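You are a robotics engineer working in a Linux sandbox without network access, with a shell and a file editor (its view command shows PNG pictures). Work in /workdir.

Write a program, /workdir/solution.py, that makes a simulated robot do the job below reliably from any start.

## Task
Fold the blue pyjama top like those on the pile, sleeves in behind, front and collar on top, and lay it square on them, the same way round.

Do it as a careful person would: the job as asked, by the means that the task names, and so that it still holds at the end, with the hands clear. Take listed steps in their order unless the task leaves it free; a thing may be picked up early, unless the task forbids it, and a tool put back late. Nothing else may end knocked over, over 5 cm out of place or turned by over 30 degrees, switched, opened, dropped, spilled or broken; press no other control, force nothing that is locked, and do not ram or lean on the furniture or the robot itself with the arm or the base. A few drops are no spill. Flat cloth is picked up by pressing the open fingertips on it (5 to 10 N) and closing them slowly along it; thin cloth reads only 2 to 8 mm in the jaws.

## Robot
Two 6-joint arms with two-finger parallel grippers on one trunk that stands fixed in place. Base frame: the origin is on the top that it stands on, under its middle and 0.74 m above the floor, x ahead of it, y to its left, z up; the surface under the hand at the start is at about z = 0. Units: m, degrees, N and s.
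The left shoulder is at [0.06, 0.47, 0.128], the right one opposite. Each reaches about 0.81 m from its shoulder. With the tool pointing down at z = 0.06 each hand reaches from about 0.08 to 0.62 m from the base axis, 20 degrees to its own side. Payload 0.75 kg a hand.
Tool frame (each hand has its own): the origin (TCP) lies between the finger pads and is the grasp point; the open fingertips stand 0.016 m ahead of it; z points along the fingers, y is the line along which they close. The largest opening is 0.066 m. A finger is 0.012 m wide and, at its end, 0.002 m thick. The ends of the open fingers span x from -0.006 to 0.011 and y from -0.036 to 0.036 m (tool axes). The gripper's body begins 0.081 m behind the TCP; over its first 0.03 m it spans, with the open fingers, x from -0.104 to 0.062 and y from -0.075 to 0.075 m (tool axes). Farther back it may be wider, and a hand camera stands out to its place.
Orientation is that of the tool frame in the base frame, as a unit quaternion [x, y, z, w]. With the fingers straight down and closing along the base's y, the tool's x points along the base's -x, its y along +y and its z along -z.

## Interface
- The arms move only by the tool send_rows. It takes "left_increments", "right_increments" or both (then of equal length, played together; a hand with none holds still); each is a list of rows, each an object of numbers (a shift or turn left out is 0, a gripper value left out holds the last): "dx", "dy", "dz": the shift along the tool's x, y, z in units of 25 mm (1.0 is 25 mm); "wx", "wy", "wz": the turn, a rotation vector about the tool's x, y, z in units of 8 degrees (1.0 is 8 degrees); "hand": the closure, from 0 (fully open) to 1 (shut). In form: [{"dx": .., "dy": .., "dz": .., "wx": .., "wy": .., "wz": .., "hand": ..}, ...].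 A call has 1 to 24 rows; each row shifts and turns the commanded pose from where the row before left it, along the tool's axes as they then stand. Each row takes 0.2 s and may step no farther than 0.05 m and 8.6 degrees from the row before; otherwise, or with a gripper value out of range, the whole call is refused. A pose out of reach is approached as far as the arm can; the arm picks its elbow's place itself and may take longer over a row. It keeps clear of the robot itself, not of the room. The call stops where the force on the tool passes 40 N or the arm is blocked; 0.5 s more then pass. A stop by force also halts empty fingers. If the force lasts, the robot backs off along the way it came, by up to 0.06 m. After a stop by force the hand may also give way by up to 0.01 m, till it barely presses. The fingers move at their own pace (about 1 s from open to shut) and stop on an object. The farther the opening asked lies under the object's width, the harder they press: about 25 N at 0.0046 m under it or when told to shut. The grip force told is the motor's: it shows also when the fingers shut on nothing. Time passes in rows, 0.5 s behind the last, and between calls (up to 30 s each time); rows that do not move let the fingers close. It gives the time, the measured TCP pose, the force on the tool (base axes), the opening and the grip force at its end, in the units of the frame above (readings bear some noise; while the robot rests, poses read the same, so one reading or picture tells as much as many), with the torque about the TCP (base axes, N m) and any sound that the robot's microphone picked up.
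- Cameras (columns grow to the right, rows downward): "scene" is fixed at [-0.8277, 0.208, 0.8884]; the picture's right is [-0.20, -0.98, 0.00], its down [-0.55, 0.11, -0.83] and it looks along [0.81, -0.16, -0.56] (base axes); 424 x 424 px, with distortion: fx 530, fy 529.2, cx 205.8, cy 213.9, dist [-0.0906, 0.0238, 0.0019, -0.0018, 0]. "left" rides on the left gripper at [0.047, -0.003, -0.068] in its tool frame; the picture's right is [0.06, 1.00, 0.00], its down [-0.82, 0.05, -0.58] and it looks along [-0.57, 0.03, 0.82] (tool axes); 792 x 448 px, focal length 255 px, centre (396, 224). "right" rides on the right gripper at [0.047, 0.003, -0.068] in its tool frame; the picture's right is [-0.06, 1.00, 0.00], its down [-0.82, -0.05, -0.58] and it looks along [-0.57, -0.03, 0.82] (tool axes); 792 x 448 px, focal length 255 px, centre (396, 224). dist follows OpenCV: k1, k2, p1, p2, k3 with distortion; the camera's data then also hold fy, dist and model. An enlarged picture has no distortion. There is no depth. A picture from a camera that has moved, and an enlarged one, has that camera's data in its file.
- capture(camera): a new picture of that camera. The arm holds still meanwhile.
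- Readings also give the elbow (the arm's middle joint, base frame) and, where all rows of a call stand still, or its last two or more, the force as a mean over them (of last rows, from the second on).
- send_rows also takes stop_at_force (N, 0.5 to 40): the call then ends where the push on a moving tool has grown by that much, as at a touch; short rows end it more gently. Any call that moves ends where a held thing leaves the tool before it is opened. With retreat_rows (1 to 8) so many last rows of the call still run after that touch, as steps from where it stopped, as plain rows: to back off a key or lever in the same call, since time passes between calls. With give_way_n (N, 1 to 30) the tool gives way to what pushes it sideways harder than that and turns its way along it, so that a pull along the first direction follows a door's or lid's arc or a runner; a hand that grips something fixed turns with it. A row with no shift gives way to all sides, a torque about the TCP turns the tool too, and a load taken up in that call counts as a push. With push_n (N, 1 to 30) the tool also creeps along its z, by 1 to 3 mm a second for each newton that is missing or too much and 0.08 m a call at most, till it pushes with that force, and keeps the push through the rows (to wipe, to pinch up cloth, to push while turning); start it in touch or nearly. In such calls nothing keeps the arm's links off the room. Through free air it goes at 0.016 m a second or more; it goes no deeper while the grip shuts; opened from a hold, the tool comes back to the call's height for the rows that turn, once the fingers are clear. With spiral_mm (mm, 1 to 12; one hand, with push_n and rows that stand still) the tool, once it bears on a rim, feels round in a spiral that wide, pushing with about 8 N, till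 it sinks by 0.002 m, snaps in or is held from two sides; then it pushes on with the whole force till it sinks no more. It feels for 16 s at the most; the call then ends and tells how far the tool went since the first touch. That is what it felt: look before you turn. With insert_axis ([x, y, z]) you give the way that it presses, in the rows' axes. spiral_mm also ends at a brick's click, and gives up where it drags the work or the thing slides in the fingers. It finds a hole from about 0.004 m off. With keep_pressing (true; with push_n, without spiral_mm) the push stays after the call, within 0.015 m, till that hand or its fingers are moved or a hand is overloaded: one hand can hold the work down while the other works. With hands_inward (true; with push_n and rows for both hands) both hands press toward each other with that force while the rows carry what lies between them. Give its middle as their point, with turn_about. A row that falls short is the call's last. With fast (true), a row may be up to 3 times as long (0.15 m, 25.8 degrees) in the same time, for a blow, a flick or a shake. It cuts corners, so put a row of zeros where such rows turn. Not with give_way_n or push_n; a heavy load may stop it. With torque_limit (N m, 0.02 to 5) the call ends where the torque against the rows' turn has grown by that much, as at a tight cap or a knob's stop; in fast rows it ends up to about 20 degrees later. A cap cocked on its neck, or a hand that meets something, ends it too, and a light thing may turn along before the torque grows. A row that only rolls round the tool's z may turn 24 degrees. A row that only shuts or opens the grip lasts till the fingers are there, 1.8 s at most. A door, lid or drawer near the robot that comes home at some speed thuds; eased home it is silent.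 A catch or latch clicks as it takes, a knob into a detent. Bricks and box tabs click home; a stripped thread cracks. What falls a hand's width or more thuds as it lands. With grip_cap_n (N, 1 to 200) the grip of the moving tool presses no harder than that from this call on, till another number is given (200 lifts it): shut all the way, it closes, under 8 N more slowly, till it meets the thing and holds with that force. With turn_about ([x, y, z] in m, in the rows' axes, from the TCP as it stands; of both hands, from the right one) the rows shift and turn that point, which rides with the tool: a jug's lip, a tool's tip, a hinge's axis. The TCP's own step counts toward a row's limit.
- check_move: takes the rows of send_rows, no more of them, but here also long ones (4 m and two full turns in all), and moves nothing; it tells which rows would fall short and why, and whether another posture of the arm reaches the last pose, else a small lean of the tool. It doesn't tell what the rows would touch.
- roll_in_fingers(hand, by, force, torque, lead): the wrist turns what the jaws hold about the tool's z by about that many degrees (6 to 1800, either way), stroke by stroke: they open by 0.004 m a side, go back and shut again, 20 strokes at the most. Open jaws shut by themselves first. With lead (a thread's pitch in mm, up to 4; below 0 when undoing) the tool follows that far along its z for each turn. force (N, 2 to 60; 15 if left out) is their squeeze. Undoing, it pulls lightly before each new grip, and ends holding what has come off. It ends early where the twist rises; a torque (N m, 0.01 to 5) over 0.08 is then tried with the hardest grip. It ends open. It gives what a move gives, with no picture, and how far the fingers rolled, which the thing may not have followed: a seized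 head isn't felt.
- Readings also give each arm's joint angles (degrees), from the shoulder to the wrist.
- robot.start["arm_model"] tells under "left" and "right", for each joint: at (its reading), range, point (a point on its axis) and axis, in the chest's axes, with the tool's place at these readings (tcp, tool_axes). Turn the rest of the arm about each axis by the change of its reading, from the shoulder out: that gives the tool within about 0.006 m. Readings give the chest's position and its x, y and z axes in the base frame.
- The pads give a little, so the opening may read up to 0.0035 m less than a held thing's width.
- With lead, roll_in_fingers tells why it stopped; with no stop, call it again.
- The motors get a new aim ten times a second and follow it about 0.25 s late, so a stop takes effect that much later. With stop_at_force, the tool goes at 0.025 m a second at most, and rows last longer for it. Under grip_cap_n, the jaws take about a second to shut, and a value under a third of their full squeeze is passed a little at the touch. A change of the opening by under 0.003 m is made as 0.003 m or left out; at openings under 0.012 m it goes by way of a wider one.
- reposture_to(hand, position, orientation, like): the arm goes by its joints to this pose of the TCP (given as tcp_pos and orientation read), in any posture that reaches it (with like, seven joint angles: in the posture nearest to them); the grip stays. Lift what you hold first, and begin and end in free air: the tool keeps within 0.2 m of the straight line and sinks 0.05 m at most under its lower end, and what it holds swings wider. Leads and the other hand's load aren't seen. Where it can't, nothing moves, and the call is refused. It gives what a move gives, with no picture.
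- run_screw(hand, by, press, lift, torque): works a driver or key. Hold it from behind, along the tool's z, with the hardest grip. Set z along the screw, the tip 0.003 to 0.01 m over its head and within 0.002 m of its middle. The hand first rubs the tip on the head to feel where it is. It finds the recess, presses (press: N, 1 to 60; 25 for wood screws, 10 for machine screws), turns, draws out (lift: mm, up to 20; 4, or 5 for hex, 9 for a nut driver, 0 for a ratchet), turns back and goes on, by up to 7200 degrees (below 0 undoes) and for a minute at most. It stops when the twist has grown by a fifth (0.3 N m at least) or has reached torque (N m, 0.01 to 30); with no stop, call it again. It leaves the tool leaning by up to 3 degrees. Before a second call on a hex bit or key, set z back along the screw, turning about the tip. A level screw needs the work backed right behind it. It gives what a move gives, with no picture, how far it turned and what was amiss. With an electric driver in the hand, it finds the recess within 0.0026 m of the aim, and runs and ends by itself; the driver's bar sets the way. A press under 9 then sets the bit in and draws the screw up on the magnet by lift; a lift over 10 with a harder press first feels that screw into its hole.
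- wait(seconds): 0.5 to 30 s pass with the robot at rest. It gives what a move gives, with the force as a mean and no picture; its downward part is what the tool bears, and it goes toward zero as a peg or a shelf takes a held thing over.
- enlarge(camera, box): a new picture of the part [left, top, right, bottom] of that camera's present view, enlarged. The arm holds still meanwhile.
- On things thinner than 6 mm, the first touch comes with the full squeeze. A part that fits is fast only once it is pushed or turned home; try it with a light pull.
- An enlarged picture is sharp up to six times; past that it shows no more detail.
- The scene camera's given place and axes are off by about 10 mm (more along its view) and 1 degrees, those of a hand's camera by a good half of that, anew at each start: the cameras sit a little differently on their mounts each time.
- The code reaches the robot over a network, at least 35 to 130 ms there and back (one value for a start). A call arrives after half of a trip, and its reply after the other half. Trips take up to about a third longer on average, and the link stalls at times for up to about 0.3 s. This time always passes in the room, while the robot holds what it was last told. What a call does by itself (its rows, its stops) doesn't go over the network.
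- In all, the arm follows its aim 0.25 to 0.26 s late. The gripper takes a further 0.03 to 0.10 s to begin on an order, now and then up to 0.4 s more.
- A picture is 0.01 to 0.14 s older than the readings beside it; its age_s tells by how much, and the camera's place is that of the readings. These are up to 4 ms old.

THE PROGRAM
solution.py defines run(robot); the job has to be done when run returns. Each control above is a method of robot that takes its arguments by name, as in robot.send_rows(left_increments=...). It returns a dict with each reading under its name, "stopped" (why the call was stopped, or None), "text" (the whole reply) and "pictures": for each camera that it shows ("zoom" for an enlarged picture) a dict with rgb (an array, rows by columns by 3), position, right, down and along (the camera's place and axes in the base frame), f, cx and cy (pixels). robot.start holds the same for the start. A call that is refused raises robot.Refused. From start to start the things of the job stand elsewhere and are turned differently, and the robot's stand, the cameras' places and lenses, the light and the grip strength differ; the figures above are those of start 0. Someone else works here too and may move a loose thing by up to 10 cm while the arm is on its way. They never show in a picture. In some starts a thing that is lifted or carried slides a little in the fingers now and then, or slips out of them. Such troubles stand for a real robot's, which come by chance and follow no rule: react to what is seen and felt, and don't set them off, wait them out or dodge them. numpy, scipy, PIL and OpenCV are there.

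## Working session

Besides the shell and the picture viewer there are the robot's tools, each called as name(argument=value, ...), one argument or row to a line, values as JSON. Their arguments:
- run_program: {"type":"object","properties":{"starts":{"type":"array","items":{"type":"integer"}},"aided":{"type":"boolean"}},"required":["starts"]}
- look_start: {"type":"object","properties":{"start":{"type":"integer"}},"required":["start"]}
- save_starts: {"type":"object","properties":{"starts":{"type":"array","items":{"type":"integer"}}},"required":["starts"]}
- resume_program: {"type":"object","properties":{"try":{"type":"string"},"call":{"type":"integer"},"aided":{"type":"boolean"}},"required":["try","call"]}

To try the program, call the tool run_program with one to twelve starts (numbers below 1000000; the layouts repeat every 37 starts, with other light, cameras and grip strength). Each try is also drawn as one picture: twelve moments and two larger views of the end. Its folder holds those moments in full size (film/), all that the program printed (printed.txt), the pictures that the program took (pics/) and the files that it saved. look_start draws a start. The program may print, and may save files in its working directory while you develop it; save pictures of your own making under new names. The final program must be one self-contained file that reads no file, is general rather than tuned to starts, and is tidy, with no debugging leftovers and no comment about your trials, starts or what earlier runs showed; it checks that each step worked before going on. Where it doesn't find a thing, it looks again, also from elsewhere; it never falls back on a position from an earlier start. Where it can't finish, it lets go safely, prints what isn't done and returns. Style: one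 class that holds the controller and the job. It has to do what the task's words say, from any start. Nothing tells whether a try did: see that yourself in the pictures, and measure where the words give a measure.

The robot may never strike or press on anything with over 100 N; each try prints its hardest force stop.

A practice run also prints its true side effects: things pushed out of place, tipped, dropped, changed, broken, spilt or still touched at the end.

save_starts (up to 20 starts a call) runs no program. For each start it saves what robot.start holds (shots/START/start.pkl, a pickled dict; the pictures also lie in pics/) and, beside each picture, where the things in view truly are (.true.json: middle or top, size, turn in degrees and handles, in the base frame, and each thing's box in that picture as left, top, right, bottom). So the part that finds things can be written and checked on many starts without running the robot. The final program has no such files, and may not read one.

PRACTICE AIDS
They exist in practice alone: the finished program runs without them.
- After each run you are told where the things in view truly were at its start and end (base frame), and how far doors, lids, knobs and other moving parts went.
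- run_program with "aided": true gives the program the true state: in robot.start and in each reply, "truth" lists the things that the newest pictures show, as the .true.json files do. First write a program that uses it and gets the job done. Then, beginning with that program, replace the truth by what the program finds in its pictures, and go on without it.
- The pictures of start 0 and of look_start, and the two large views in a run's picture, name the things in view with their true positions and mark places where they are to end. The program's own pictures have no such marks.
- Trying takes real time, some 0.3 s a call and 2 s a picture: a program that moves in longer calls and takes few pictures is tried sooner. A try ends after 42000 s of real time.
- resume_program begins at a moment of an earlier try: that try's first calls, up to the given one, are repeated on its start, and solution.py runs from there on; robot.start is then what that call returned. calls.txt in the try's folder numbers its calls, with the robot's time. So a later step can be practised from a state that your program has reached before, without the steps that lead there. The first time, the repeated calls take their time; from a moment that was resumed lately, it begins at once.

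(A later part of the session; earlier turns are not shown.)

```bash
cd /workdir; cat src/b_ctrl.py
```

```text
class Folder:
    """The arms' controller and the folding job."""

    def __init__(self, robot):
        self.robot = robot
        self.state = robot.start
        self.errors = {hand: np.zeros(12) for hand in SIDES}
        self.command = {hand: self.read_pose(hand) for hand in SIDES}
        self.lead = {hand: np.zeros(6) for hand in SIDES}  # how far the joints' commands run ahead of their aims
        self.seat = {}
        for hand in SIDES:
            p, axes = self.command[hand]
            picture = robot.start["pictures"][hand]
            self.seat[hand] = (axes.T @ (picture["position"] - p), axes.T @ self.camera_axes(picture))
        self.white = {hand: None for hand in SIDES}
        self.brightest = {hand: np.zeros((448, 792), np.float32) for hand in SIDES}
        self.pile = None  # x, y and yaw of the pile as last seen
        self.pile_home = None  # where the pile belongs
        self.sights = []  # for each place at which the pile has stood, the sights of its print
        self.side = 1  # the sign of y on the pile's side of the table
        self.edge = WORK_DEPTH  # x of the table's far edge
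        self.cloth = np.zeros(MAP_SHAPE, bool)  # the cells that the blue top covered at the last look
        self.mosaic = None  # the table from above at that look
        self.push_table = None  # see push_styles

    # ------------------------------------------------------------------- poses

    def read_pose(self, hand):
        return (np.array(self.state[hand + "_tcp_pos"], float),
                Rotation.from_quat(self.state[hand + "_orientation"]).as_matrix())

    def true_joints(self, hand, pose):
        q = inverse(hand, *pose)
        if np.isnan(q).any():
            q = np.array(self.state[hand + "_joint angles"])[[0, 1, 3, 4, 5, 6]]
        return q + self.errors[hand][:6]

    def pose(self, hand):
        """Where the hand truly is."""
        return forward(hand, self.true_joints(hand, self.read_pose(hand)))

    def aim(self, hand):
        """Where the hand is meant to be, in true terms."""
        return forward(hand, self.true_joints(hand, self.command[hand]) - self.lead[hand])

    def gap(self, hand):
        return self.state[hand + "_finger_gap"]

    @staticmethod
    def cheapest(hand, p, axes, cost):
        """Of many poses, the one of least cost that the arm reaches."""
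        p, axes = np.broadcast_to(p, axes.shape[:-1]).reshape(-1, 3), axes.reshape(-1, 3, 3)
        cost = np.where(reaches(hand, p, axes), np.ravel(cost), np.inf)
        if not np.isfinite(cost).any():
            raise RuntimeError(f"the {hand} hand cannot reach {p[0].round(2)}")
        return p[cost.argmin()], axes[cost.argmin()]

    def nearest(self, hand, p, axes):
        """The pose, leant over as little as the arm demands."""
        tilt, swing = np.meshgrid(np.arange(0, 112, 2.0), np.arange(-180, 180, 30.0))
        toward = rot(2, heading(p - SHOULDER[hand]) + swing)
        turned = toward @ rot(1, -tilt) @ np.swapaxes(toward, -1, -2) @ axes
        return self.cheapest(hand, p, turned, tilt * (1 + 0.3 * np.abs(np.sin(np.radians(swing)))))

    def facing(self, hand, p, lean=0.0):
        """A pose in the arm's own plane that leans outward by about lean."""
        return self.nearest(hand, np.asarray(p, float), tool(heading(p - SHOULDER[hand]), lean))

    def home(self, hand):
        return self.facing(hand, [0.30, 0.36 * SIGN[hand], 0.32])

    def aside(self, hand):
        return self.facing(hand, [0.33, 0.52 * SIGN[hand], 0.36], 20)

    def lifted(self, hands, height):
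        return {hand: self.nearest(hand, self.aim(hand)[0] + height * UP, self.aim(hand)[1]) for hand in hands}

    @staticmethod
    def fingertip_offers(hand, place, along, lean, play, roll=0):
        """Poses and costs for fingertips at a place that lean along a heading and close across it, give or take play."""
        yaw, tilt, flip = (a.ravel() for a in np.meshgrid(np.arange(-play, play + 1, 10.0), np.arange(-40, 56, 5.0), [0, 180]))
        p, axes = touching(place[:2], tool(along + yaw, tilt, roll + flip), place[2])
        cost = np.abs(tilt - lean) + 0.5 * np.abs(yaw) + 0.15 * np.abs(inverse(hand, p, axes)[..., 5])
        return p, axes, np.where(reaches(hand, p + 0.07 * UP, axes), 20 * cost, np.inf)

    @staticmethod
    def pair(offers):
        """Of each hand's offers (positions, axes, costs), the cheapest two that are in reach and clear of each other."""
        poses, costs = {}, {}
        for hand, (p, axes, cost) in offers.items():
            lowest = (arm_balls(hand, p, axes)[0][..., 2] - BALL_RADII).min(-1)
            cost = cost + 8 * (45 - inverse(hand, p, axes)[:, 2]).clip(0) ** 2
            order = np.argsort(cost)
            order = order[(reaches(hand, p, axes) & (lowest > np.minimum(p[:, 2] - 0.03, 0.12)))[order]]
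            order = np.r_[order[:30], order[30:430:8]]
            poses[hand], costs[hand] = (p[order], axes[order]), cost[order]
        room = separation([part[:, None] for part in poses["left"]], poses["right"])
        total = np.where(room > 0.022, costs["left"][:, None] + costs["right"], np.inf)
        if not np.isfinite(total).any():
            raise RuntimeError("the hands cannot reach there together")
        chosen = np.unravel_index(total.argmin(), total.shape)
        return {hand: (poses[hand][0][index], poses[hand][1][index]) for hand, index in zip(SIDES, chosen)}

    def carrying(self, holds, before):
        """Poses that hold cloth at points, like those before. Each hand is to lean along a heading by a given angle.

        Leaning otherwise twists the cloth in its plane, so a hand short of reach rather cants to the side.
        """
        lean, cant, yaw = (a.ravel() for a in np.meshgrid(np.arange(-40, 106, 5.0), np.arange(-100, 101, 5.0), [-14, 0, 14]))
        offers = {}
        for hand, (point, along, wanted, weight) in holds.items():
            axes = rot(2, along + yaw) @ rot(0, cant) @ tool(0, lean)
            turn = np.degrees(Rotation.from_matrix(before[hand][1].T @ axes).magnitude())
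            cost = weight * (lean - wanted) ** 2 + 0.5 * cant ** 2 + 4 * yaw ** 2 + 0.4 * turn ** 2
            offers[hand] = (point - 0.008 * axes[..., 2], axes, cost)
        return self.pair(offers)

    # ------------------------------------------------------------------ motion

    def play(self, paths, grip=None, **options):
        """Send each hand through its true poses, one a row. Tells whether it got there."""
        rows = {hand: np.array([inverse(hand, *pose) for pose in path]) for hand, path in paths.items()}
        if any(np.isnan(q).any() for q in rows.values()):
            raise RuntimeError("a hand's way leaves its reach")
        count = len(next(iter(rows.values())))
        closure = [None] * count if grip is None else np.broadcast_to(grip, count)
        for first in range(0, count, 24):
            increments = {hand + "_increments": [self.row(hand, q, shut) for q, shut in
                                                 zip(rows[hand][first:first + 24], closure[first:])] for hand in rows}
            self.state = self.robot.send_rows(**increments, **options)
            if not self.follow(paths):
                return False
        return True

    def row(self, hand, q, closure):
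        """The row that takes an arm to true joint angles, leading each joint by as much as it trails."""
        change = (2 * (q - inverse(hand, *self.aim(hand)))).clip(-FRICTION / 2, FRICTION / 2)
        self.lead[hand] = (self.lead[hand] + change).clip(-FRICTION, FRICTION)
        pose = forward(hand, q - self.errors[hand][:6] + self.lead[hand])
        p, axes = self.command[hand]
        shift = axes.T @ (pose[0] - p) / 0.025
        turn = Rotation.from_matrix(axes.T @ pose[1]).as_rotvec(degrees=True) / 8
        self.command[hand] = pose
        row = dict(zip(("dx", "dy", "dz", "wx", "wy", "wz"), map(float, (*shift, *turn))))
        return row if closure is None else dict(row, hand=float(closure))

    def follow(self, hands):
        """Take over the measured pose as the command where the robot has done so."""
        astray = any(np.linalg.norm(self.read_pose(hand)[0] - self.command[hand][0]) > 0.045 for hand in hands)
        if self.state["stopped"] or astray or "measured one" in self.state["text"]:
            for hand in hands:
                self.command[hand], self.lead[hand] = self.read_pose(hand), np.zeros(6)
            return False
        return True

    @staticmethod
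    def swinging(hand, start, end):
        """A curve (from 0..1 to poses) on which the joints turn evenly."""
        qa, qb = inverse(hand, *start), inverse(hand, *end)
        return lambda t: forward(hand, qa + t[:, None] * (qb - qa))

    def straight(self, hand, start, end):
        """A curve on which the TCP keeps to a line, unless that leaves the arm's reach."""
        spin = Rotation.from_matrix(start[1].T @ end[1]).as_rotvec()

        def curve(t):
            axes = start[1] @ Rotation.from_rotvec(t[:, None] * spin).as_matrix()
            if np.linalg.norm(spin) > np.radians(75):
                axes = self.swinging(hand, start, end)(t)[1]
            return start[0] + t[:, None] * (end[0] - start[0]), axes
        return self.swinging(hand, start, end) if np.isnan(inverse(hand, *curve(np.linspace(0, 1, 49)))).any() else curve

    def route(self, goals, shape, step=0.04, turn=7.2):
        """Rows through successive goals ({hand: pose}), none longer than step and turn."""
        now = {hand: self.aim(hand) for hand in SIDES if any(hand in goal for goal in goals)}
        paths = {hand: [] for hand in now}
        fine = np.linspace(0, 1, 25)
        for goal in goals:
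            curves = {hand: shape(hand, now[hand], goal.get(hand, now[hand])) for hand in now}
            effort = np.full(len(fine) - 1, 1e-9)
            for p, axes in (curve(fine) for curve in curves.values()):
                angle = np.degrees(Rotation.from_matrix(np.swapaxes(axes[:-1], 1, 2) @ axes[1:]).magnitude())
                effort = np.max([effort, np.linalg.norm(np.diff(p, axis=0), axis=1) / step, angle / turn], axis=0)
            total = np.r_[0, np.cumsum(effort)]
            times = np.interp(np.linspace(0, total[-1], int(np.ceil(total[-1])) + 1)[1:], total, fine)
            for hand in now:
                paths[hand] += zip(*curves[hand](times))
                now[hand] = paths[hand][-1]
        return paths

    def move(self, *goals, step=0.04, grip=None):
        return self.play(self.route(goals, self.straight, step), grip)

    def stacked(self, paths):
        """Each hand's positions and axes along its way, from where it is now."""
        return {hand: [np.array(part) for part in zip(self.aim(hand), *paths.get(hand, []))] for hand in SIDES}

    def is_free(self, paths):
        """Whether ways keep off the robot, off each other and above the things on the table."""
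        poses = self.stacked(paths)
        rooms = [separation(poses["left"], poses["right"]) - 0.03]
        for hand in paths:
            centres = arm_balls(hand, *poses[hand])[0]
            rooms += [clearance(hand, *poses[hand]) - 0.012, (centres[..., 2] - BALL_RADII).min(-1) - 0.125,
                      WORK_DEPTH - (centres[..., 0] + BALL_RADII).max(-1)]
        return all(room.min() > min(0, room[0], room[-1]) - 0.008 for room in rooms) and rooms[0][-1] > -0.02

    def travel(self, goal, grip=None):
        """Go through free air: at once, one hand after the other, or by way of home; fast if the arms keep apart."""
        for _ in range(3):
            singles = [{hand: pose} for hand, pose in goal.items()]
            homes = {hand: self.home(hand) for hand in SIDES}
            plans = list(itertools.product(([goal], singles, singles[::-1], [homes, goal]), (self.swinging, self.straight)))
            plan = next((plan for plan in plans if self.is_free(self.route(*plan))), plans[-2])
            fast = bool(separation(*self.stacked(self.route(*plan)).values()).min() > 0.06)
            paths = self.route(*plan, 0.08, 17.0) if fast else self.route(*plan)
            if self.play({hand: path + path[-1:] for hand, path in paths.items()}, grip, fast=fast):
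                return
        raise RuntimeError("the arms are blocked")

    def hold_still(self, hands, closure, **options):
        return self.play({hand: [self.aim(hand)] * len(closure) for hand in hands}, closure, **options)

    def press(self, hands, closure, force):
        """Push the fingertips down while the jaws take the given closures."""
        before = {hand: self.command[hand] for hand in hands}
        if self.hold_still(hands, closure, push_n=force):
            for hand, (p, axes) in before.items():
                self.command[hand] = (p + axes[:, 2] * ((self.read_pose(hand)[0] - p) @ axes[:, 2] + 0.008), axes)

    def feel_along(self, hand, way, axes):
        """Lead the fingertips through points one by one, making up for the distance by which the hand trails."""
        lead = np.zeros(3)
        for point in way:
            goal = touching(point[:2], axes, point[2])[0]
            self.move({hand: self.nearest(hand, goal + lead, axes)}, step=0.02)
            lead = (lead + 0.7 * (goal - self.pose(hand)[0])).clip(-0.014, 0.014)

    def holding(self):
        return all(self.gap(hand) > HELD for hand in SIDES)

    def carry(self, goals, step):
        """Move what both hands hold through poses; after a stop, on to the last one. Tells whether they still hold it."""
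        if not self.move(*goals, step=step) and self.holding():
            self.move(goals[-1], step=step)
        return self.holding()

    def pinch(self, poses, openings, nudges, force=6.0, least=HELD):
        """Press on the poses and gather cloth. Tells whether both hands hold enough.

        A hand that does not tries again from the next opening, with its spot moved by its nudge.
        """
        hands = list(poses)
        self.travel({hand: self.nearest(hand, p + 0.1 * UP, axes) for hand, (p, axes) in poses.items()},
                    closure_for(openings[0]))
        for attempt, opening in enumerate(openings):
            start = closure_for(opening)
            if attempt:
                self.hold_still(hands, [start])
            spots = {hand: poses[hand][0] + at(attempt * nudges[hand], 0.0) for hand in hands}
            self.move({hand: self.nearest(hand, spots[hand] + 0.022 * UP, poses[hand][1]) for hand in hands}, step=0.03)
            lag = {hand: (spots[hand] - self.pose(hand)[0]).clip(-0.008, 0.008) for hand in hands}
            self.move({hand: self.nearest(hand, spots[hand] + at(lag[hand], 0.002), poses[hand][1]) for hand in hands})
            self.press(hands, np.r_[np.full(4, start), np.linspace(start, 1, 2 + int(opening / 0.018))[1:]], force)
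            if any(self.gap(hand) > 0.012 for hand in hands):
                self.hold_still(hands, [1.0, 1.0])
            hands = [hand for hand in hands if self.gap(hand) < least]
            if not hands:
                break
        return not hands

    def release(self, opening, rise=0.09):
        self.hold_still(SIDES, np.full(2, closure_for(opening)))
        self.move(self.lifted(SIDES, rise))

    # ----------------------------------------------------------------- cameras

    @staticmethod
    def camera_axes(picture):
        return Rotation.from_matrix(np.c_[picture["right"], picture["down"], picture["along"]]).as_matrix()

    def camera(self, hand, q, errors):
        """True place and axes of a hand's camera for joint readings q."""
        p, axes = forward(hand, q + errors[:6])
        place, turn = self.seat[hand]
        return p + axes @ (place + errors[6:9] / 1000), axes @ turn @ Rotation.from_rotvec(errors[9:], True).as_matrix()

    def look(self, hand, box=None):
        """A picture of a hand's camera, whole or a box enlarged, with the camera's true pose."""
        if box is None:
            picture = self.robot.capture(camera=hand)["pictures"][hand]
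        else:
            picture = self.robot.enlarge(camera=hand, box=box)["pictures"]["zoom"]
        axes = self.camera_axes(picture) @ self.seat[hand][1].T
        q = self.true_joints(hand, (picture["position"] - axes @ self.seat[hand][0], axes)) - self.errors[hand][:6]
        view = dict(hand=hand, q=q, rgb=picture["rgb"], f=picture["f"],
                    centre=np.array([picture["cx"], picture["cy"]]) - 0.5)
        view["origin"], view["axes"] = self.camera(hand, q, self.errors[hand])
        view["white"] = self.table_colour(view)
        return view

    def settle_at(self, poses):
        """Come to rest in free air, where the readings also show how the command has drifted."""
        self.travel(poses, 0.0)
        self.state = self.robot.wait(seconds=0.5)
        for hand in poses:
            told, read = inverse(hand, *self.command[hand]), inverse(hand, *self.read_pose(hand))
            self.command[hand] = forward(hand, told + 0.25 * np.nan_to_num(read + self.lead[hand] - told))

    def table_colour(self, view):
        """The bare table's colour in a picture; its last known colour if too little of it shows."""
        rows, cols = np.mgrid[2:view["rgb"].shape[0]:4, 2:view["rgb"].shape[1]:4]
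        spots = on_plane(view, np.stack([cols, rows], -1))
        rgb = view["rgb"][rows, cols].astype(np.float32) + 1
        known = self.white[view["hand"]]
        tint = rgb / (1.0 if known is None else known / known.max())
        grey = tint.max(-1) < (1.35 if known is None else 1.15) * tint.min(-1)
        grey &= (np.abs(spots[..., 0] - 0.18) < 0.18) & (np.abs(spots[..., 1]) < 0.6)
        grey &= rgb.mean(-1) > 0.5 * np.percentile(rgb.mean(-1), 90)
        if grey.sum() > 500:
            self.white[view["hand"]] = np.median(rgb[grey], axis=0)
        elif known is None:
            return np.percentile(rgb, 85, axis=(0, 1)).astype(np.float32)
        return self.white[view["hand"]]

    @staticmethod
    def box_around(pixels, margin):
        """The smallest box of the picture's shape that holds the pixels."""
        low, high = np.min(pixels, 0) - margin, np.max(pixels, 0) + margin
        size = np.array([792, 448]) * np.clip(((high - low) / [792, 448]).max(), 0.2, 1.0)
        corner = np.clip((low + high - size) / 2, 0, [792, 448] - size)
        return [int(round(v)) for v in (*corner, *(corner + size))]

    def poses_that_show(self, hand, place, radius):
        """Joint angles, drawn at random, at which the camera sees a disc on the table clear of the fingers."""
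        random = np.random.default_rng(0)
        p = random.uniform([0.12, -0.16, 0.16], [0.44, 0.62, 0.44], (30000, 3)) * [1, SIGN[hand], 1]
        axes = tool(heading(p - SHOULDER[hand]) + random.uniform(-60, 60, len(p)), random.uniform(-35, 45, len(p)),
                    random.uniform(-120, 120, len(p)))
        rim = place + at(radius * direction(np.arange(0, 360, 90)), 0.0)
        eye = p + axes @ self.seat[hand][0]
        seen = (rim - eye[:, None]) @ axes @ self.seat[hand][1]
        u, v = np.moveaxis(seen[..., :2] / np.maximum(seen[..., 2:], 1e-3), -1, 0)
        shows = ((np.abs(u) < 1.2) & (v > -0.82) & ((v < -0.25) | (np.abs(u) < 0.4 + 0.3 * v)) & (v < 0.6)).all(-1)
        shows &= (eye - place)[:, 2] > 0.5 * np.linalg.norm(eye - place, axis=1)
        p, axes = p[shows], axes[shows]
        q = inverse(hand, p, axes)
        easy = (q[:, 4] > 20) & (np.abs(q[:, 3]) < 60) & (np.abs(q[:, 5]) < 130) & ((p - HAND * axes[..., 2])[:, 0] > 0.15)
        return q[easy & reaches(hand, p, axes, 0.04)]

    # ------------------------------------------------------------- calibration

    def sight_pile(self, hand):
        """Picture the pile. Gives its rough place and, if they show, its stars' pixels."""
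        view = self.look(hand)
        self.brightest[hand] = np.maximum(self.brightest[hand], sum(colours(view)) / 3)
        pink = largest_blob(closed(pink_mask(colours(view)), 2))
        if pink.sum() < 250:
            return None, None
        pixels = np.argwhere(pink)[:, ::-1]
        place = on_plane(view, pixels, 0.045).mean(0)
        view = self.look(hand, self.box_around(pixels, 8))
        match = match_stars(view, largest_blob(pink_mask(colours(view))), 0.048)
        if match is None:
            return place, None
        return place, dict(view, rgb=None, stars=match[0], pixels=match[1])

    def find_pile(self):
        """Search the table with both cameras for the pile."""
        for x, y, yaw in ((0.30, 0.34, -10), (0.20, 0.25, -20), (0.40, 0.45, 0), (0.32, 0.15, -60)):
            self.travel({hand: (np.array([x, y * SIGN[hand], 0.33]), tool(yaw * SIGN[hand], -2)) for hand in SIDES}, 0)
            places = [self.sight_pile(hand)[0] for hand in SIDES]
            places = [place for place in places if place is not None]
            if places:
                return max(places, key=lambda place: abs(place[1]))
        raise RuntimeError("no pile is in sight")

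    @staticmethod
    def star_points(pile):
        return STARS @ rot(2, pile[2]).T + [pile[0], pile[1], 0.0]

    def star_rays(self, hand, q, errors, points):
        origin, axes = self.camera(hand, q, errors)
        v = (points - origin) @ axes
        return v[:, :2] / v[:, 2:]

    def telling_poses(self, hand, place, count, batch):
        """Poses, out of a batch of those that show the pile, that together tell most about the arm's errors."""
        points = self.star_points([place[0], place[1], 0.0])
        offers = []
        for q in self.poses_that_show(hand, place, 0.1)[batch::3][:100]:
            base = self.star_rays(hand, q, np.zeros(12), points)
            slope = [self.star_rays(hand, q, 0.01 * e * ERROR_SPREAD, points) - base for e in np.eye(12)]
            slope += [self.star_rays(hand, q, np.zeros(12), points + 0.001 * e) - base for e in np.eye(3)[:2]]
            slope = np.array(slope).reshape(14, -1) / 0.01 / 0.003
            offers.append((q, slope @ slope.T))
        chosen, knowledge = [], np.eye(14)
        while offers and len(chosen) < count:
            q, gain = offers.pop(int(np.argmax([np.linalg.slogdet(knowledge + gain)[1] for _, gain in offers])))
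            chosen.append(q)
            knowledge = knowledge + gain
        ordered = [inverse(hand, *self.aim(hand))]
        while chosen:
            ordered.append(chosen.pop(int(np.argmin([np.abs(q - ordered[-1]).max() for q in chosen]))))
        return [forward(hand, q) for q in ordered[1:]]

    def fit_errors(self):
        """Fit both arms' errors and the pile's poses to all sights. Gives the latest sights' misses in degrees."""
        tips = {hand: finger_tips(self.brightest[hand]) for hand in SIDES}
        x = np.zeros(24)
        for first, *_ in self.sights:
            yaw, shift = fit_rigid(STARS[first["stars"], :2], on_plane(first, first["pixels"], 0.048)[:, :2])
            x = np.r_[x, shift, yaw]

        def misses(x):
            errors = dict(zip(SIDES, x[:24].reshape(2, 12)))
            return [self.star_rays(s["hand"], s["q"], errors[s["hand"]], self.star_points(pile)[s["stars"]])
                    - (s["pixels"] - s["centre"]) / s["f"]
                    for pile, sights in zip(x[24:].reshape(-1, 3), self.sights) for s in sights]

        def residuals(x):
            parts = [miss.ravel() / 0.003 for miss in misses(x)] + [x[:24] / np.tile(ERROR_SPREAD, 2)]
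            for hand, errors in zip(SIDES, x[:24].reshape(2, 12)):
                if tips[hand] is not None:
                    place, turn = self.seat[hand]
                    v = (FINGER_TIPS - place - errors[6:9] / 1000) @ turn
                    v = v @ Rotation.from_rotvec(errors[9:], True).as_matrix()
                    seen = (tips[hand] - [395.5, 223.5]) / 255.3
                    parts.append((v[:, :2] / v[:, 2:] - seen).ravel() / 0.006)
            return np.concatenate(parts)

        for loss in ("linear", "soft_l1"):
            x = least_squares(residuals, x, loss=loss, f_scale=2.0, x_scale="jac", max_nfev=30).x
        self.errors = dict(zip(SIDES, x[:24].reshape(2, 12)))
        self.pile_home, self.pile = x[24:27], x[-3:]
        return np.array([np.degrees(np.abs(miss).mean()) for miss in misses(x)[-len(self.sights[-1]):]])

    def gather_sights(self, place, sights):
        """Look at the print on the pile from many poses of each arm."""
        for hand in sorted(SIDES, key=lambda hand: -SIGN[hand] * place[1]):
            self.travel({OTHER[hand]: self.aside(OTHER[hand]), hand: self.home(hand)})
            for batch, count in enumerate((7, 3, 3)):
                for pose in self.telling_poses(hand, place, count, batch):
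                    self.settle_at({hand: pose})
                    sights += filter(None, self.sight_pile(hand)[1:])
                if sights:
                    self.fit_errors()
                    place = at(self.pile, 0.045)
                if sum(sight["hand"] == hand for sight in sights) >= 6:
                    break

    def calibrate(self):
        """Learn where hands, cameras and the pile truly are, from the pile where it now stands."""
        before = self.errors
        for attempt in range(3):
            place = at(self.pile, 0.045) if self.sights and not attempt else self.find_pile()
            sights = []
            self.sights.append(sights)
            self.gather_sights(place, sights)
            if sights:
                good = [sight for sight, miss in zip(sights, self.fit_errors()) if miss < 0.3]
                if len(good) >= len(sights) - 2 and all(sum(s["hand"] == hand for s in good) >= 3 for hand in SIDES):
                    sights[:] = good
                    self.fit_errors()
                    return
            self.sights.pop()
            self.errors = before
        raise RuntimeError("the cameras cannot be calibrated on the pile")

    # ------------------------------------------------------ the table from above

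    def from_above(self, view, z):
        """A picture laid onto the map of the table: its colours, and where it shows anything."""
        pixels, depth = project(view, at(MAP, z))
        pixels = pixels.astype(np.float32)
        rgb = cv2.remap(view["rgb"].astype(np.float32) / view["white"], pixels, None, cv2.INTER_LINEAR)
        free = (~grown(self.brightest[view["hand"]] < 0.55, 4)).astype(np.uint8)
        shown = cv2.remap(free, pixels, None, cv2.INTER_NEAREST) > 0
        return rgb, shown & (depth > 0.05) & (pixels > 1).all(-1) & (pixels < [790, 446]).all(-1)

    def overlook(self, hand, spot):
        """A pose whose camera sees a band along x through the spot, clear of the fingers."""
        tilt, height, back = np.meshgrid(np.arange(-4, 56, 4), np.arange(0.32, 0.53, 0.03), [0.0, 0.04, 0.08, 0.12])
        axes = tool(-90 * SIGN[hand], tilt)
        ray = axes @ rot(1, -8) @ UP
        p = at(spot + back[..., None] * unit([0.28, 0.25 * SIGN[hand]] - spot), 0.0)
        p = p + ray * (height / ray[..., 2])[..., None] - axes @ self.seat[hand][0]
        return self.cheapest(hand, p, axes, np.abs(tilt) - 120 * height + 500 * back)

    def survey(self, centre):
        """Map the table from above around a spot, each cell from its steepest view, and find the blue top on it."""
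        steepest, mosaic = np.zeros(MAP_SHAPE), np.zeros(MAP_SHAPE + (3,), np.float32)
        bare = np.zeros(MAP_SHAPE, bool)
        for inner in SIDES:
            offsets = {hand: SIGN[hand] * (0.08 if hand == inner else 0.31) for hand in SIDES}
            self.settle_at({hand: self.overlook(hand, centre + np.array([0.0, offsets[hand]])) for hand in SIDES})
            for hand in SIDES:
                view = self.look(hand)
                rgb, shown = self.from_above(view, 0.004)
                steep = shown * view["origin"][2] / np.linalg.norm(MAP - view["origin"][:2], axis=2).clip(0.05)
                steep[grown(opened((rgb.max(2) < 0.3) & ~blue_mask(rgb), 4), 3)] *= 0.01
                mosaic[steep > steepest] = rgb[steep > steepest]
                steepest = np.maximum(steepest, steep)
                bare |= (steep > 1.2) & (rgb.min(2) > 0.4) & ~grown(solid(blue_mask(rgb) | ~shown), 2)
        self.cloth = largest_blob(opened(solid(blue_mask(mosaic)) & ~bare, 2))
        self.mosaic = mosaic

    def overhead(self, hand, place, height):
        """A pose whose camera looks down on a place from straight above, or nearly, between the open fingers."""
        yaw, tilt, far = np.meshgrid(np.arange(0, 360, 15.0), np.arange(0, 40, 3.0), height + np.array([0, -0.03, -0.06]))
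        toward = rot(2, heading(place - SHOULDER[hand]))
        axes = toward @ rot(1, -tilt) @ toward.T @ tool(yaw, 16)
        p = place - far[..., None] * (axes @ rot(1, -16) @ UP) - axes @ self.seat[hand][0]
        q = inverse(hand, p, axes)
        return self.cheapest(hand, p, axes, tilt - 150 * far + 0.04 * (np.abs(q[..., 3]) + np.abs(q[..., 5])))
```

```bash
cd /workdir; cat src/c1_push.py src/c2_spread.py
```

```text
    # -------------------------------------------------------- sliding the pile

    def viewpoint(self, hand, radius):
        """Poses from which a hand looks steeply down on the pile, with the other one out of its way."""
        place = at(self.pile, PILE_TOP)
        q = self.poses_that_show(hand, place, radius)
        if not len(q):
            return {hand: self.home(hand)}
        p, axes = forward(hand, q)
        slant = np.linalg.norm((p + axes @ self.seat[hand][0] - place)[:, :2], axis=1) / p[:, 2]
        best = np.argmin(slant + np.abs(q - inverse(hand, *self.aim(hand))).max(1) / 400)
        return {hand: (p[best], axes[best]), OTHER[hand]: self.aside(OTHER[hand])}

    def locate_pile(self, hand):
        """See where the pile now stands by its outline, from more than one side if need be."""
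        for viewer, radius in ((hand, 0.14), (hand, 0.18), (OTHER[hand], 0.16)):
            self.settle_at(self.viewpoint(viewer, radius))
            rgb, shown = self.from_above(self.look(viewer), 0.045 if self.cloth.any() else 0.07)
            inside = pink_mask(np.moveaxis(rgb, -1, 0)) | green_mask(rgb) | (blue_mask(rgb) & ~self.cloth.any())
            found = fit_square(solid(inside & shown), shown & ~grown(self.cloth, 5), self.pile)
            if found is not None:
                self.pile = found
                return
        raise RuntimeError("the pile is not in sight")

    def push_styles(self, tips):
        """For fingertip poses (x, y, heading), a bit for each of the PUSH_STYLES in which a hand can stand there."""
        corner, size, shape = np.array([-0.12, -0.7, 0.0]), np.array([0.02, 0.02, 15.0]), (33, 71, 24)
        if self.push_table is None:
            grid = np.moveaxis(np.indices(shape), 0, -1) * size + corner
            self.push_table = np.zeros(shape, np.uint8)
            for bit, (hand, style) in enumerate(PUSH_STYLES):
                fit = [reaches(hand, *pushing_pose(drawn_back(grid, back), style, z), 0.018)
                       for back, z in ((0.0, PUSH_LEVEL), PUSH_ABOVE)]
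                self.push_table[fit[0] & fit[1]] |= 1 << bit
            self.push_table[[0, -1]] = self.push_table[:, [0, -1]] = 0
        x, y, turn = np.moveaxis(np.rint((tips - corner) / size).astype(int), -1, 0)
        return self.push_table[x.clip(0, shape[0] - 1), y.clip(0, shape[1] - 1), turn % shape[2]]

    def pile_room(self):
        """A function that tells how much room piles have from everything else and from the table's edge."""
        taken = self.cloth | (np.linalg.norm(MAP, axis=2) < POST_FOOT[0]) | (np.abs(MAP[..., 0] - 0.24) > 0.31)
        for hand in SIDES:
            taken |= np.linalg.norm(MAP - SHOULDER[hand][:2], axis=2) < ARM_BASE[0] - 0.01
        distance = CELL * (ndimage.distance_transform_edt(~taken) - ndimage.distance_transform_edt(taken))
        rim = np.array([(a, b) for a in np.linspace(-1, 1, 5) for b in np.linspace(-1, 1, 5) if 1 in (abs(a), abs(b))])

        def room(piles):
            points = piles[..., None, :2] + HALF * rim @ rot(2, -piles[..., 2])[..., :2, :2]
            return np.minimum(on_map(distance, points).min(-1), self.edge - 0.07 - piles[..., 0])
        return room

    def push_options(self, goal):
        """A function that tells where each of the PUSHES takes piles, and in which styles it can be made, if any."""
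        room, off_cloth = self.pile_room(), ~grown(self.cloth, 22)

        def options(piles):
            ends, tips = pushed(piles[..., None, None, None, :], *PUSHES)
            tips[..., 0, :] = drawn_back(tips[..., 0, :], PUSH_RUN_UP)
            styles = np.bitwise_and.accumulate(self.push_styles(tips) * on_map(off_cloth, tips), axis=-1)
            margin = np.minimum(np.minimum(room(piles), room(goal)) - 0.003, 0.022)[..., None, None, None]
            styles[styles > 0] *= room(ends[styles > 0]) > np.broadcast_to(margin, styles.shape)[styles > 0]
            return ends, np.bitwise_and.accumulate(styles, axis=-1) * (PUSHES[2] > 0.02)
        return options

    def push_planner(self, goal):
        """A function that gives a pile's best push toward the goal (side, curve, length, styles), or None.

        Each pose is given the cost of what is left to do from there, allowing for pushes that stray.
        """
        options, effort = self.push_options(goal), 1 + 2 * PUSHES[2]
        size, shape = np.array([0.02, 0.02, 7.5]), np.array([22, 32, 41])
        middle = np.array([0.25, 0.28 * self.side, goal[2]])

        def place(piles):
            return np.moveaxis(at(piles - middle, wrap(piles[..., 2] - goal[2])) / size + (shape - 1) / 2, -1, 0)

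        def leaving(piles):
            return np.minimum((pose_miss(piles, goal) / 0.015) ** 3, 40)

        poses = middle + size * (np.moveaxis(np.indices(shape), 0, -1) - (shape - 1) / 2)
        links = [np.where(styles, np.ravel_multi_index(np.rint(place(ends)).astype(int), shape, "clip"), -1)
                 for ends, styles in map(options, poses)]
        costs, cramped = np.full(shape, np.inf), 3.0 * (self.pile_room()(poses) < 0.012)
        for _ in range(14):
            pushing = [(effort + np.append(costs, np.inf)[link]).min((-1, -2, -3)) for link in links]
            costs = ndimage.gaussian_filter(np.minimum(leaving(poses), cramped + pushing), 0.55)

        def plan(pile):
            ends, styles = options(pile)
            ahead = ndimage.map_coordinates(costs, place(ends), order=1, mode="nearest")
            cost = np.where(styles, effort + np.minimum(ahead, leaving(ends) + 1), np.inf)
            best = np.unravel_index(cost.argmin(), cost.shape)
            return (*(part[best] for part in PUSHES), styles[best]) if cost[best] < leaving(pile) else None
        return plan

    def push(self, side, curve, length, styles, veer):
        """Slide the pile along an arc with the open fingertips, turned against its veer. Gives the hand that did it."""
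        tips = pushed(self.pile, side, curve, np.linspace(0, length + PUSH_GIVE[0], 2 + int(length / 0.02)))[1]
        tips[1:, 2] += curve * PUSH_GIVE[1] - veer
        low = [drawn_back(tips[0], PUSH_RUN_UP), *tips, drawn_back(tips[-1], PUSH_RUN_UP)]
        way = np.array([drawn_back(low[0], PUSH_ABOVE[0]), *low, drawn_back(low[-1], PUSH_ABOVE[0])])
        levels = np.r_[PUSH_ABOVE[1], np.full(len(low), PUSH_LEVEL), PUSH_ABOVE[1]]
        offers = []
        for bit, (hand, style) in enumerate(PUSH_STYLES):
            if int(styles) >> bit & 1:
                p, axes = pushing_pose(way, style, levels)
                reach = np.linalg.norm(p - SHOULDER[hand], axis=1).max()
                offers.append((10 * (~reaches(hand, p, axes, 0.008)).sum() + reach + 0.08 * (bit // 2), hand, p, axes))
        _, hand, p, axes = min(offers, key=lambda offer: offer[0])
        poses = [{hand: self.nearest(hand, *pose)} for pose in zip(p, axes)]
        self.travel({**poses[0], OTHER[hand]: self.aside(OTHER[hand])}, 0.0)
        self.move(poses[1], step=0.03)
        self.move(*poses[2:-1], step=0.02)
        self.move(poses[-1])
        self.pile = pushed(self.pile, side, curve, length)[0]
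        return hand

    def slide_pile(self, goal):
        """Push the pile to a pose, looking at it after every push. Tells whether it got there."""
        plan, veers = self.push_planner(goal), np.zeros(4)
        for near_enough in np.linspace(0.016, 0.036, 14):
            push = plan(self.pile)
            if push is None or pose_miss(self.pile, goal) < near_enough:
                break
            side = push[0]
            hand, expected = self.push(*push, veers[side]), self.pile
            self.locate_pile(hand)
            veers[side] = np.clip(veers[side] + 0.7 * wrap(self.pile[2] - expected[2]), -10, 10)
        return pose_miss(self.pile, goal) < 0.04

    def stand(self):
        """Where the pile stands while the top is folded: in both hands' reach, its collar toward the middle."""
        return np.array([min(0.265 - 0.008 * self.side, self.edge - 0.12), 0.205 * self.side, 90.0 + 90.0 * self.side])

    def stage_pile(self):
        """Slide the pile to its stand, unless it is there or the top is in the way. Tells whether it moved."""
        room = self.pile_room()(self.stand())
        if pose_miss(self.pile, self.stand()) < 0.03 or room < (0.03 if self.heaped() else -0.025):
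            return False
        self.slide_pile(self.stand() + [0, self.side * np.clip(0.012 - room, 0, 0.012), 0])
        if len(self.sights) < 2:
            self.calibrate()
        return True

    # ------------------------------------------------------- spreading the top

    def heaped(self):
        return self.cloth.sum() * CELL ** 2 < 0.05

    def find_top(self):
        """Look for the blue top all over the table, then at it from right above."""
        for y in (-0.1, 0.1, -0.25):
            if self.cloth.sum() * CELL ** 2 < 0.008:
                self.survey(np.array([0.3, y * self.side]))
        if self.cloth.sum() * CELL ** 2 < 0.008:
            raise RuntimeError("the blue top is not in sight")
        self.survey(MAP[self.cloth].mean(0).clip([0.2, -0.2], [0.3, 0.2]))

    def cuff_spots(self):
        """The cloth's two farthest ends, keeping off the robot and the edges of the pile and of the table."""
        from_pile = np.abs((MAP - self.pile[:2]) @ rot(2, self.pile[2])[:2, :2]).max(-1) - HALF
        free = self.cloth & (np.abs(from_pile - 0.01) > 0.03) & (MAP[..., 0] < self.edge - 0.015)
        for foot, radius in ((SHOULDER["left"][:2], 0.18), (SHOULDER["right"][:2], 0.18), (0.0, 0.1)):
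            free &= np.linalg.norm(MAP - foot, axis=2) > radius
        if free.sum() * CELL ** 2 < 0.004:
            raise RuntimeError("the blue top cannot be picked up where it lies")
        return {hand: at(spot, PILE_TOP * (on_map(from_pile, spot) < 0)) for hand, spot in zip(SIDES, farthest_spots(free))}

    def take_cuffs(self, spots):
        inward = {hand: unit((spots[OTHER[hand]] - spots[hand])[:2]) for hand in SIDES}
        poses = self.pair({hand: self.fingertip_offers(hand, spots[hand], heading(inward[hand]), 20, 40) for hand in SIDES})
        return self.pinch(poses, (0.066, 0.066), {hand: 0.018 * inward[hand] for hand in SIDES}, 3.5)

    def clothesline(self, x, y, z, half, lean=15):
        """Poses for both hands, half to either side of a point whose y counts toward the pile."""
        return {hand: self.facing(hand, [x, self.side * y + SIGN[hand] * half, z], lean) for hand in SIDES}

    def pull(self):
        """How hard the cloth and the joints' friction draw the hands together."""
        self.state = self.robot.wait(seconds=0.5)
        return -sum(SIGN[hand] * self.state[hand + "_force"][1] for hand in SIDES)

    def stretch(self, widest):
        """Lift the cloth and draw it out between the hands, no farther than it yields. Gives half their distance."""
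        self.move(self.lifted(SIDES, 0.06), self.clothesline(0.3, -0.115, 0.25, 0.15, 30), step=0.042)
        for half in np.r_[0.21, 0.25, np.arange(widest, 0.27, -0.015)[::-1]]:
            self.move(self.clothesline(0.32, -0.115, min(0.42, half + 0.12), half, 40), step=0.042)
            if not self.holding() or self.pull() > TAUT_PULL:
                return half - EASE
        return widest

    def spread(self, toward):
        """Hang the top by its cuffs and lay it down doubled over beside the pile, its collar toward +x or -x."""
        hem = min(0.16, self.edge - 0.27) if toward < 0 else min(0.48, self.edge - 0.02)
        spots, heaped = self.cuff_spots(), self.heaped()
        sleeves = [np.linalg.norm(spots[hand][:2] - MAP[self.cloth].mean(0)) for hand in SIDES[::self.side]]
        if self.take_cuffs(spots):
            half = self.stretch(HEAP_SPAN if heaped else FULL_SPAN)
            sleeve = min(HEAP_SLEEVE, 1.4 * half) if heaped else 2 * half * sleeves[0] / sum(sleeves)
            y = max(sleeve - half - BESIDE, half - WORK_WIDTH)
            way = [self.clothesline(max(hem - toward * on, 0.125), y, z, half) for on, z in SPREAD_WAY]
            outer, inner = y - half + 0.027, min(y + half, 0.085)
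            way.append(self.clothesline(hem - toward * 0.22, (inner + outer) / 2, 0.09, (inner - outer) / 2))
            if self.holding() and self.carry(way[:1], 0.04):
                self.carry(way[1:], 0.035)
        self.let_go()

    def see_top(self, toward):
        self.survey(np.array([0.3, -0.115 * self.side]))
        return measure_top(self.cloth, self.mosaic, np.array([toward, 0.0]))

    def align(self, top):
        """Draw the yoke over the body by both sides of its collar, till that lies at the hem."""
        along, shift = top["axes"][:, 0], top["length"] - top["star"] - COLLAR
        yaw, tilt, roll = (a.ravel() for a in np.meshgrid([-10, 0, 10], np.arange(-40, 41, 5.0), [0, 180]))
        offers, nudges = {}, {}
        for out in (top["axes"][:, 1], -top["axes"][:, 1]):
            hand = SIDES[int(out[1] < 0)]
            spot = top["origin"] + (top["star"] + NECK_PINCH[0]) * along + NECK_PINCH[1] * out
            p, axes = touching(spot, tool(heading(-out) + yaw, tilt, roll))
            offers[hand] = (p, axes, tilt ** 2 + yaw ** 2 + 0.05 * inverse(hand, p, axes)[:, 5] ** 2)
            nudges[hand] = 0.004 * out - 0.006 * along
        if self.pinch(self.pair(offers), NECK_OPENINGS, nudges, NECK_FORCE):
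            poses = {hand: self.aim(hand) for hand in SIDES}
            self.move(*[{hand: self.nearest(hand, at(p[:2] + on * along + [0, 0.003 * SIGN[hand]], z), axes)
                         for hand, (p, axes) in poses.items()}
                        for on, z in ((0, 0.07), (shift - 0.01, 0.066), (shift + 0.008, 0.024))], step=0.025)
        self.release(0.03)

    def even_up(self, toward, leeway):
        """Align the top as it lies after spreading. Gives its measures, or None if it is askew or rucked."""
        top = self.see_top(toward)
        if not top or top["star"] > 0.085 or abs(self.side * top["origin"][1] + BESIDE) > 0.075 + 3 * leeway:
            return None
        for _ in range(4):
            if not top or top["length"] + top["star"] < SMOOTH_LENGTH - leeway:
                return None
            if top["length"] - top["star"] - COLLAR < 0.018:
                return top
            self.align(top)
            top = self.see_top(toward)
        return None

    def lay_out(self):
        """Spread the top and even it up, starting over if need be. Gives its measures."""
        toward, blanks = -self.side, 0
        for attempt in range(9):
            self.find_top()
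            self.spread(toward)
            top = self.even_up(toward, 0.002 * attempt)
            if attempt:
                self.locate_pile(SIDES[self.side < 0])
            if self.stage_pile() and top:
                top = self.see_top(toward)
            if top and pose_miss(self.pile, self.stand()) < 0.045:
                return top
            blank = big_star(self.cloth, self.mosaic) is None and self.cloth.sum() * CELL ** 2 > 0.07
            blanks = blank * (blanks + 1)
            if blanks == 2:
                toward, blanks = -toward, 0
        raise RuntimeError("the blue top does not come to lie flat")

    def let_go(self):
        """Open the hands and lift them clear; what they hold up in the air is first lowered beside the pile."""
        if any(self.gap(hand) < 0.02 and self.aim(hand)[0][2] > 0.15 for hand in SIDES):
            half = max(abs(self.aim("left")[0][1] - self.aim("right")[0][1]) / 2, 0.1)
            self.move(self.clothesline(0.27, -0.12, self.aim("left")[0][2].clip(0.3, 0.45), min(half, 0.2)),
                      self.clothesline(0.27, -0.14, 0.12, min(half, 0.2)))
        self.release(0.066)
```

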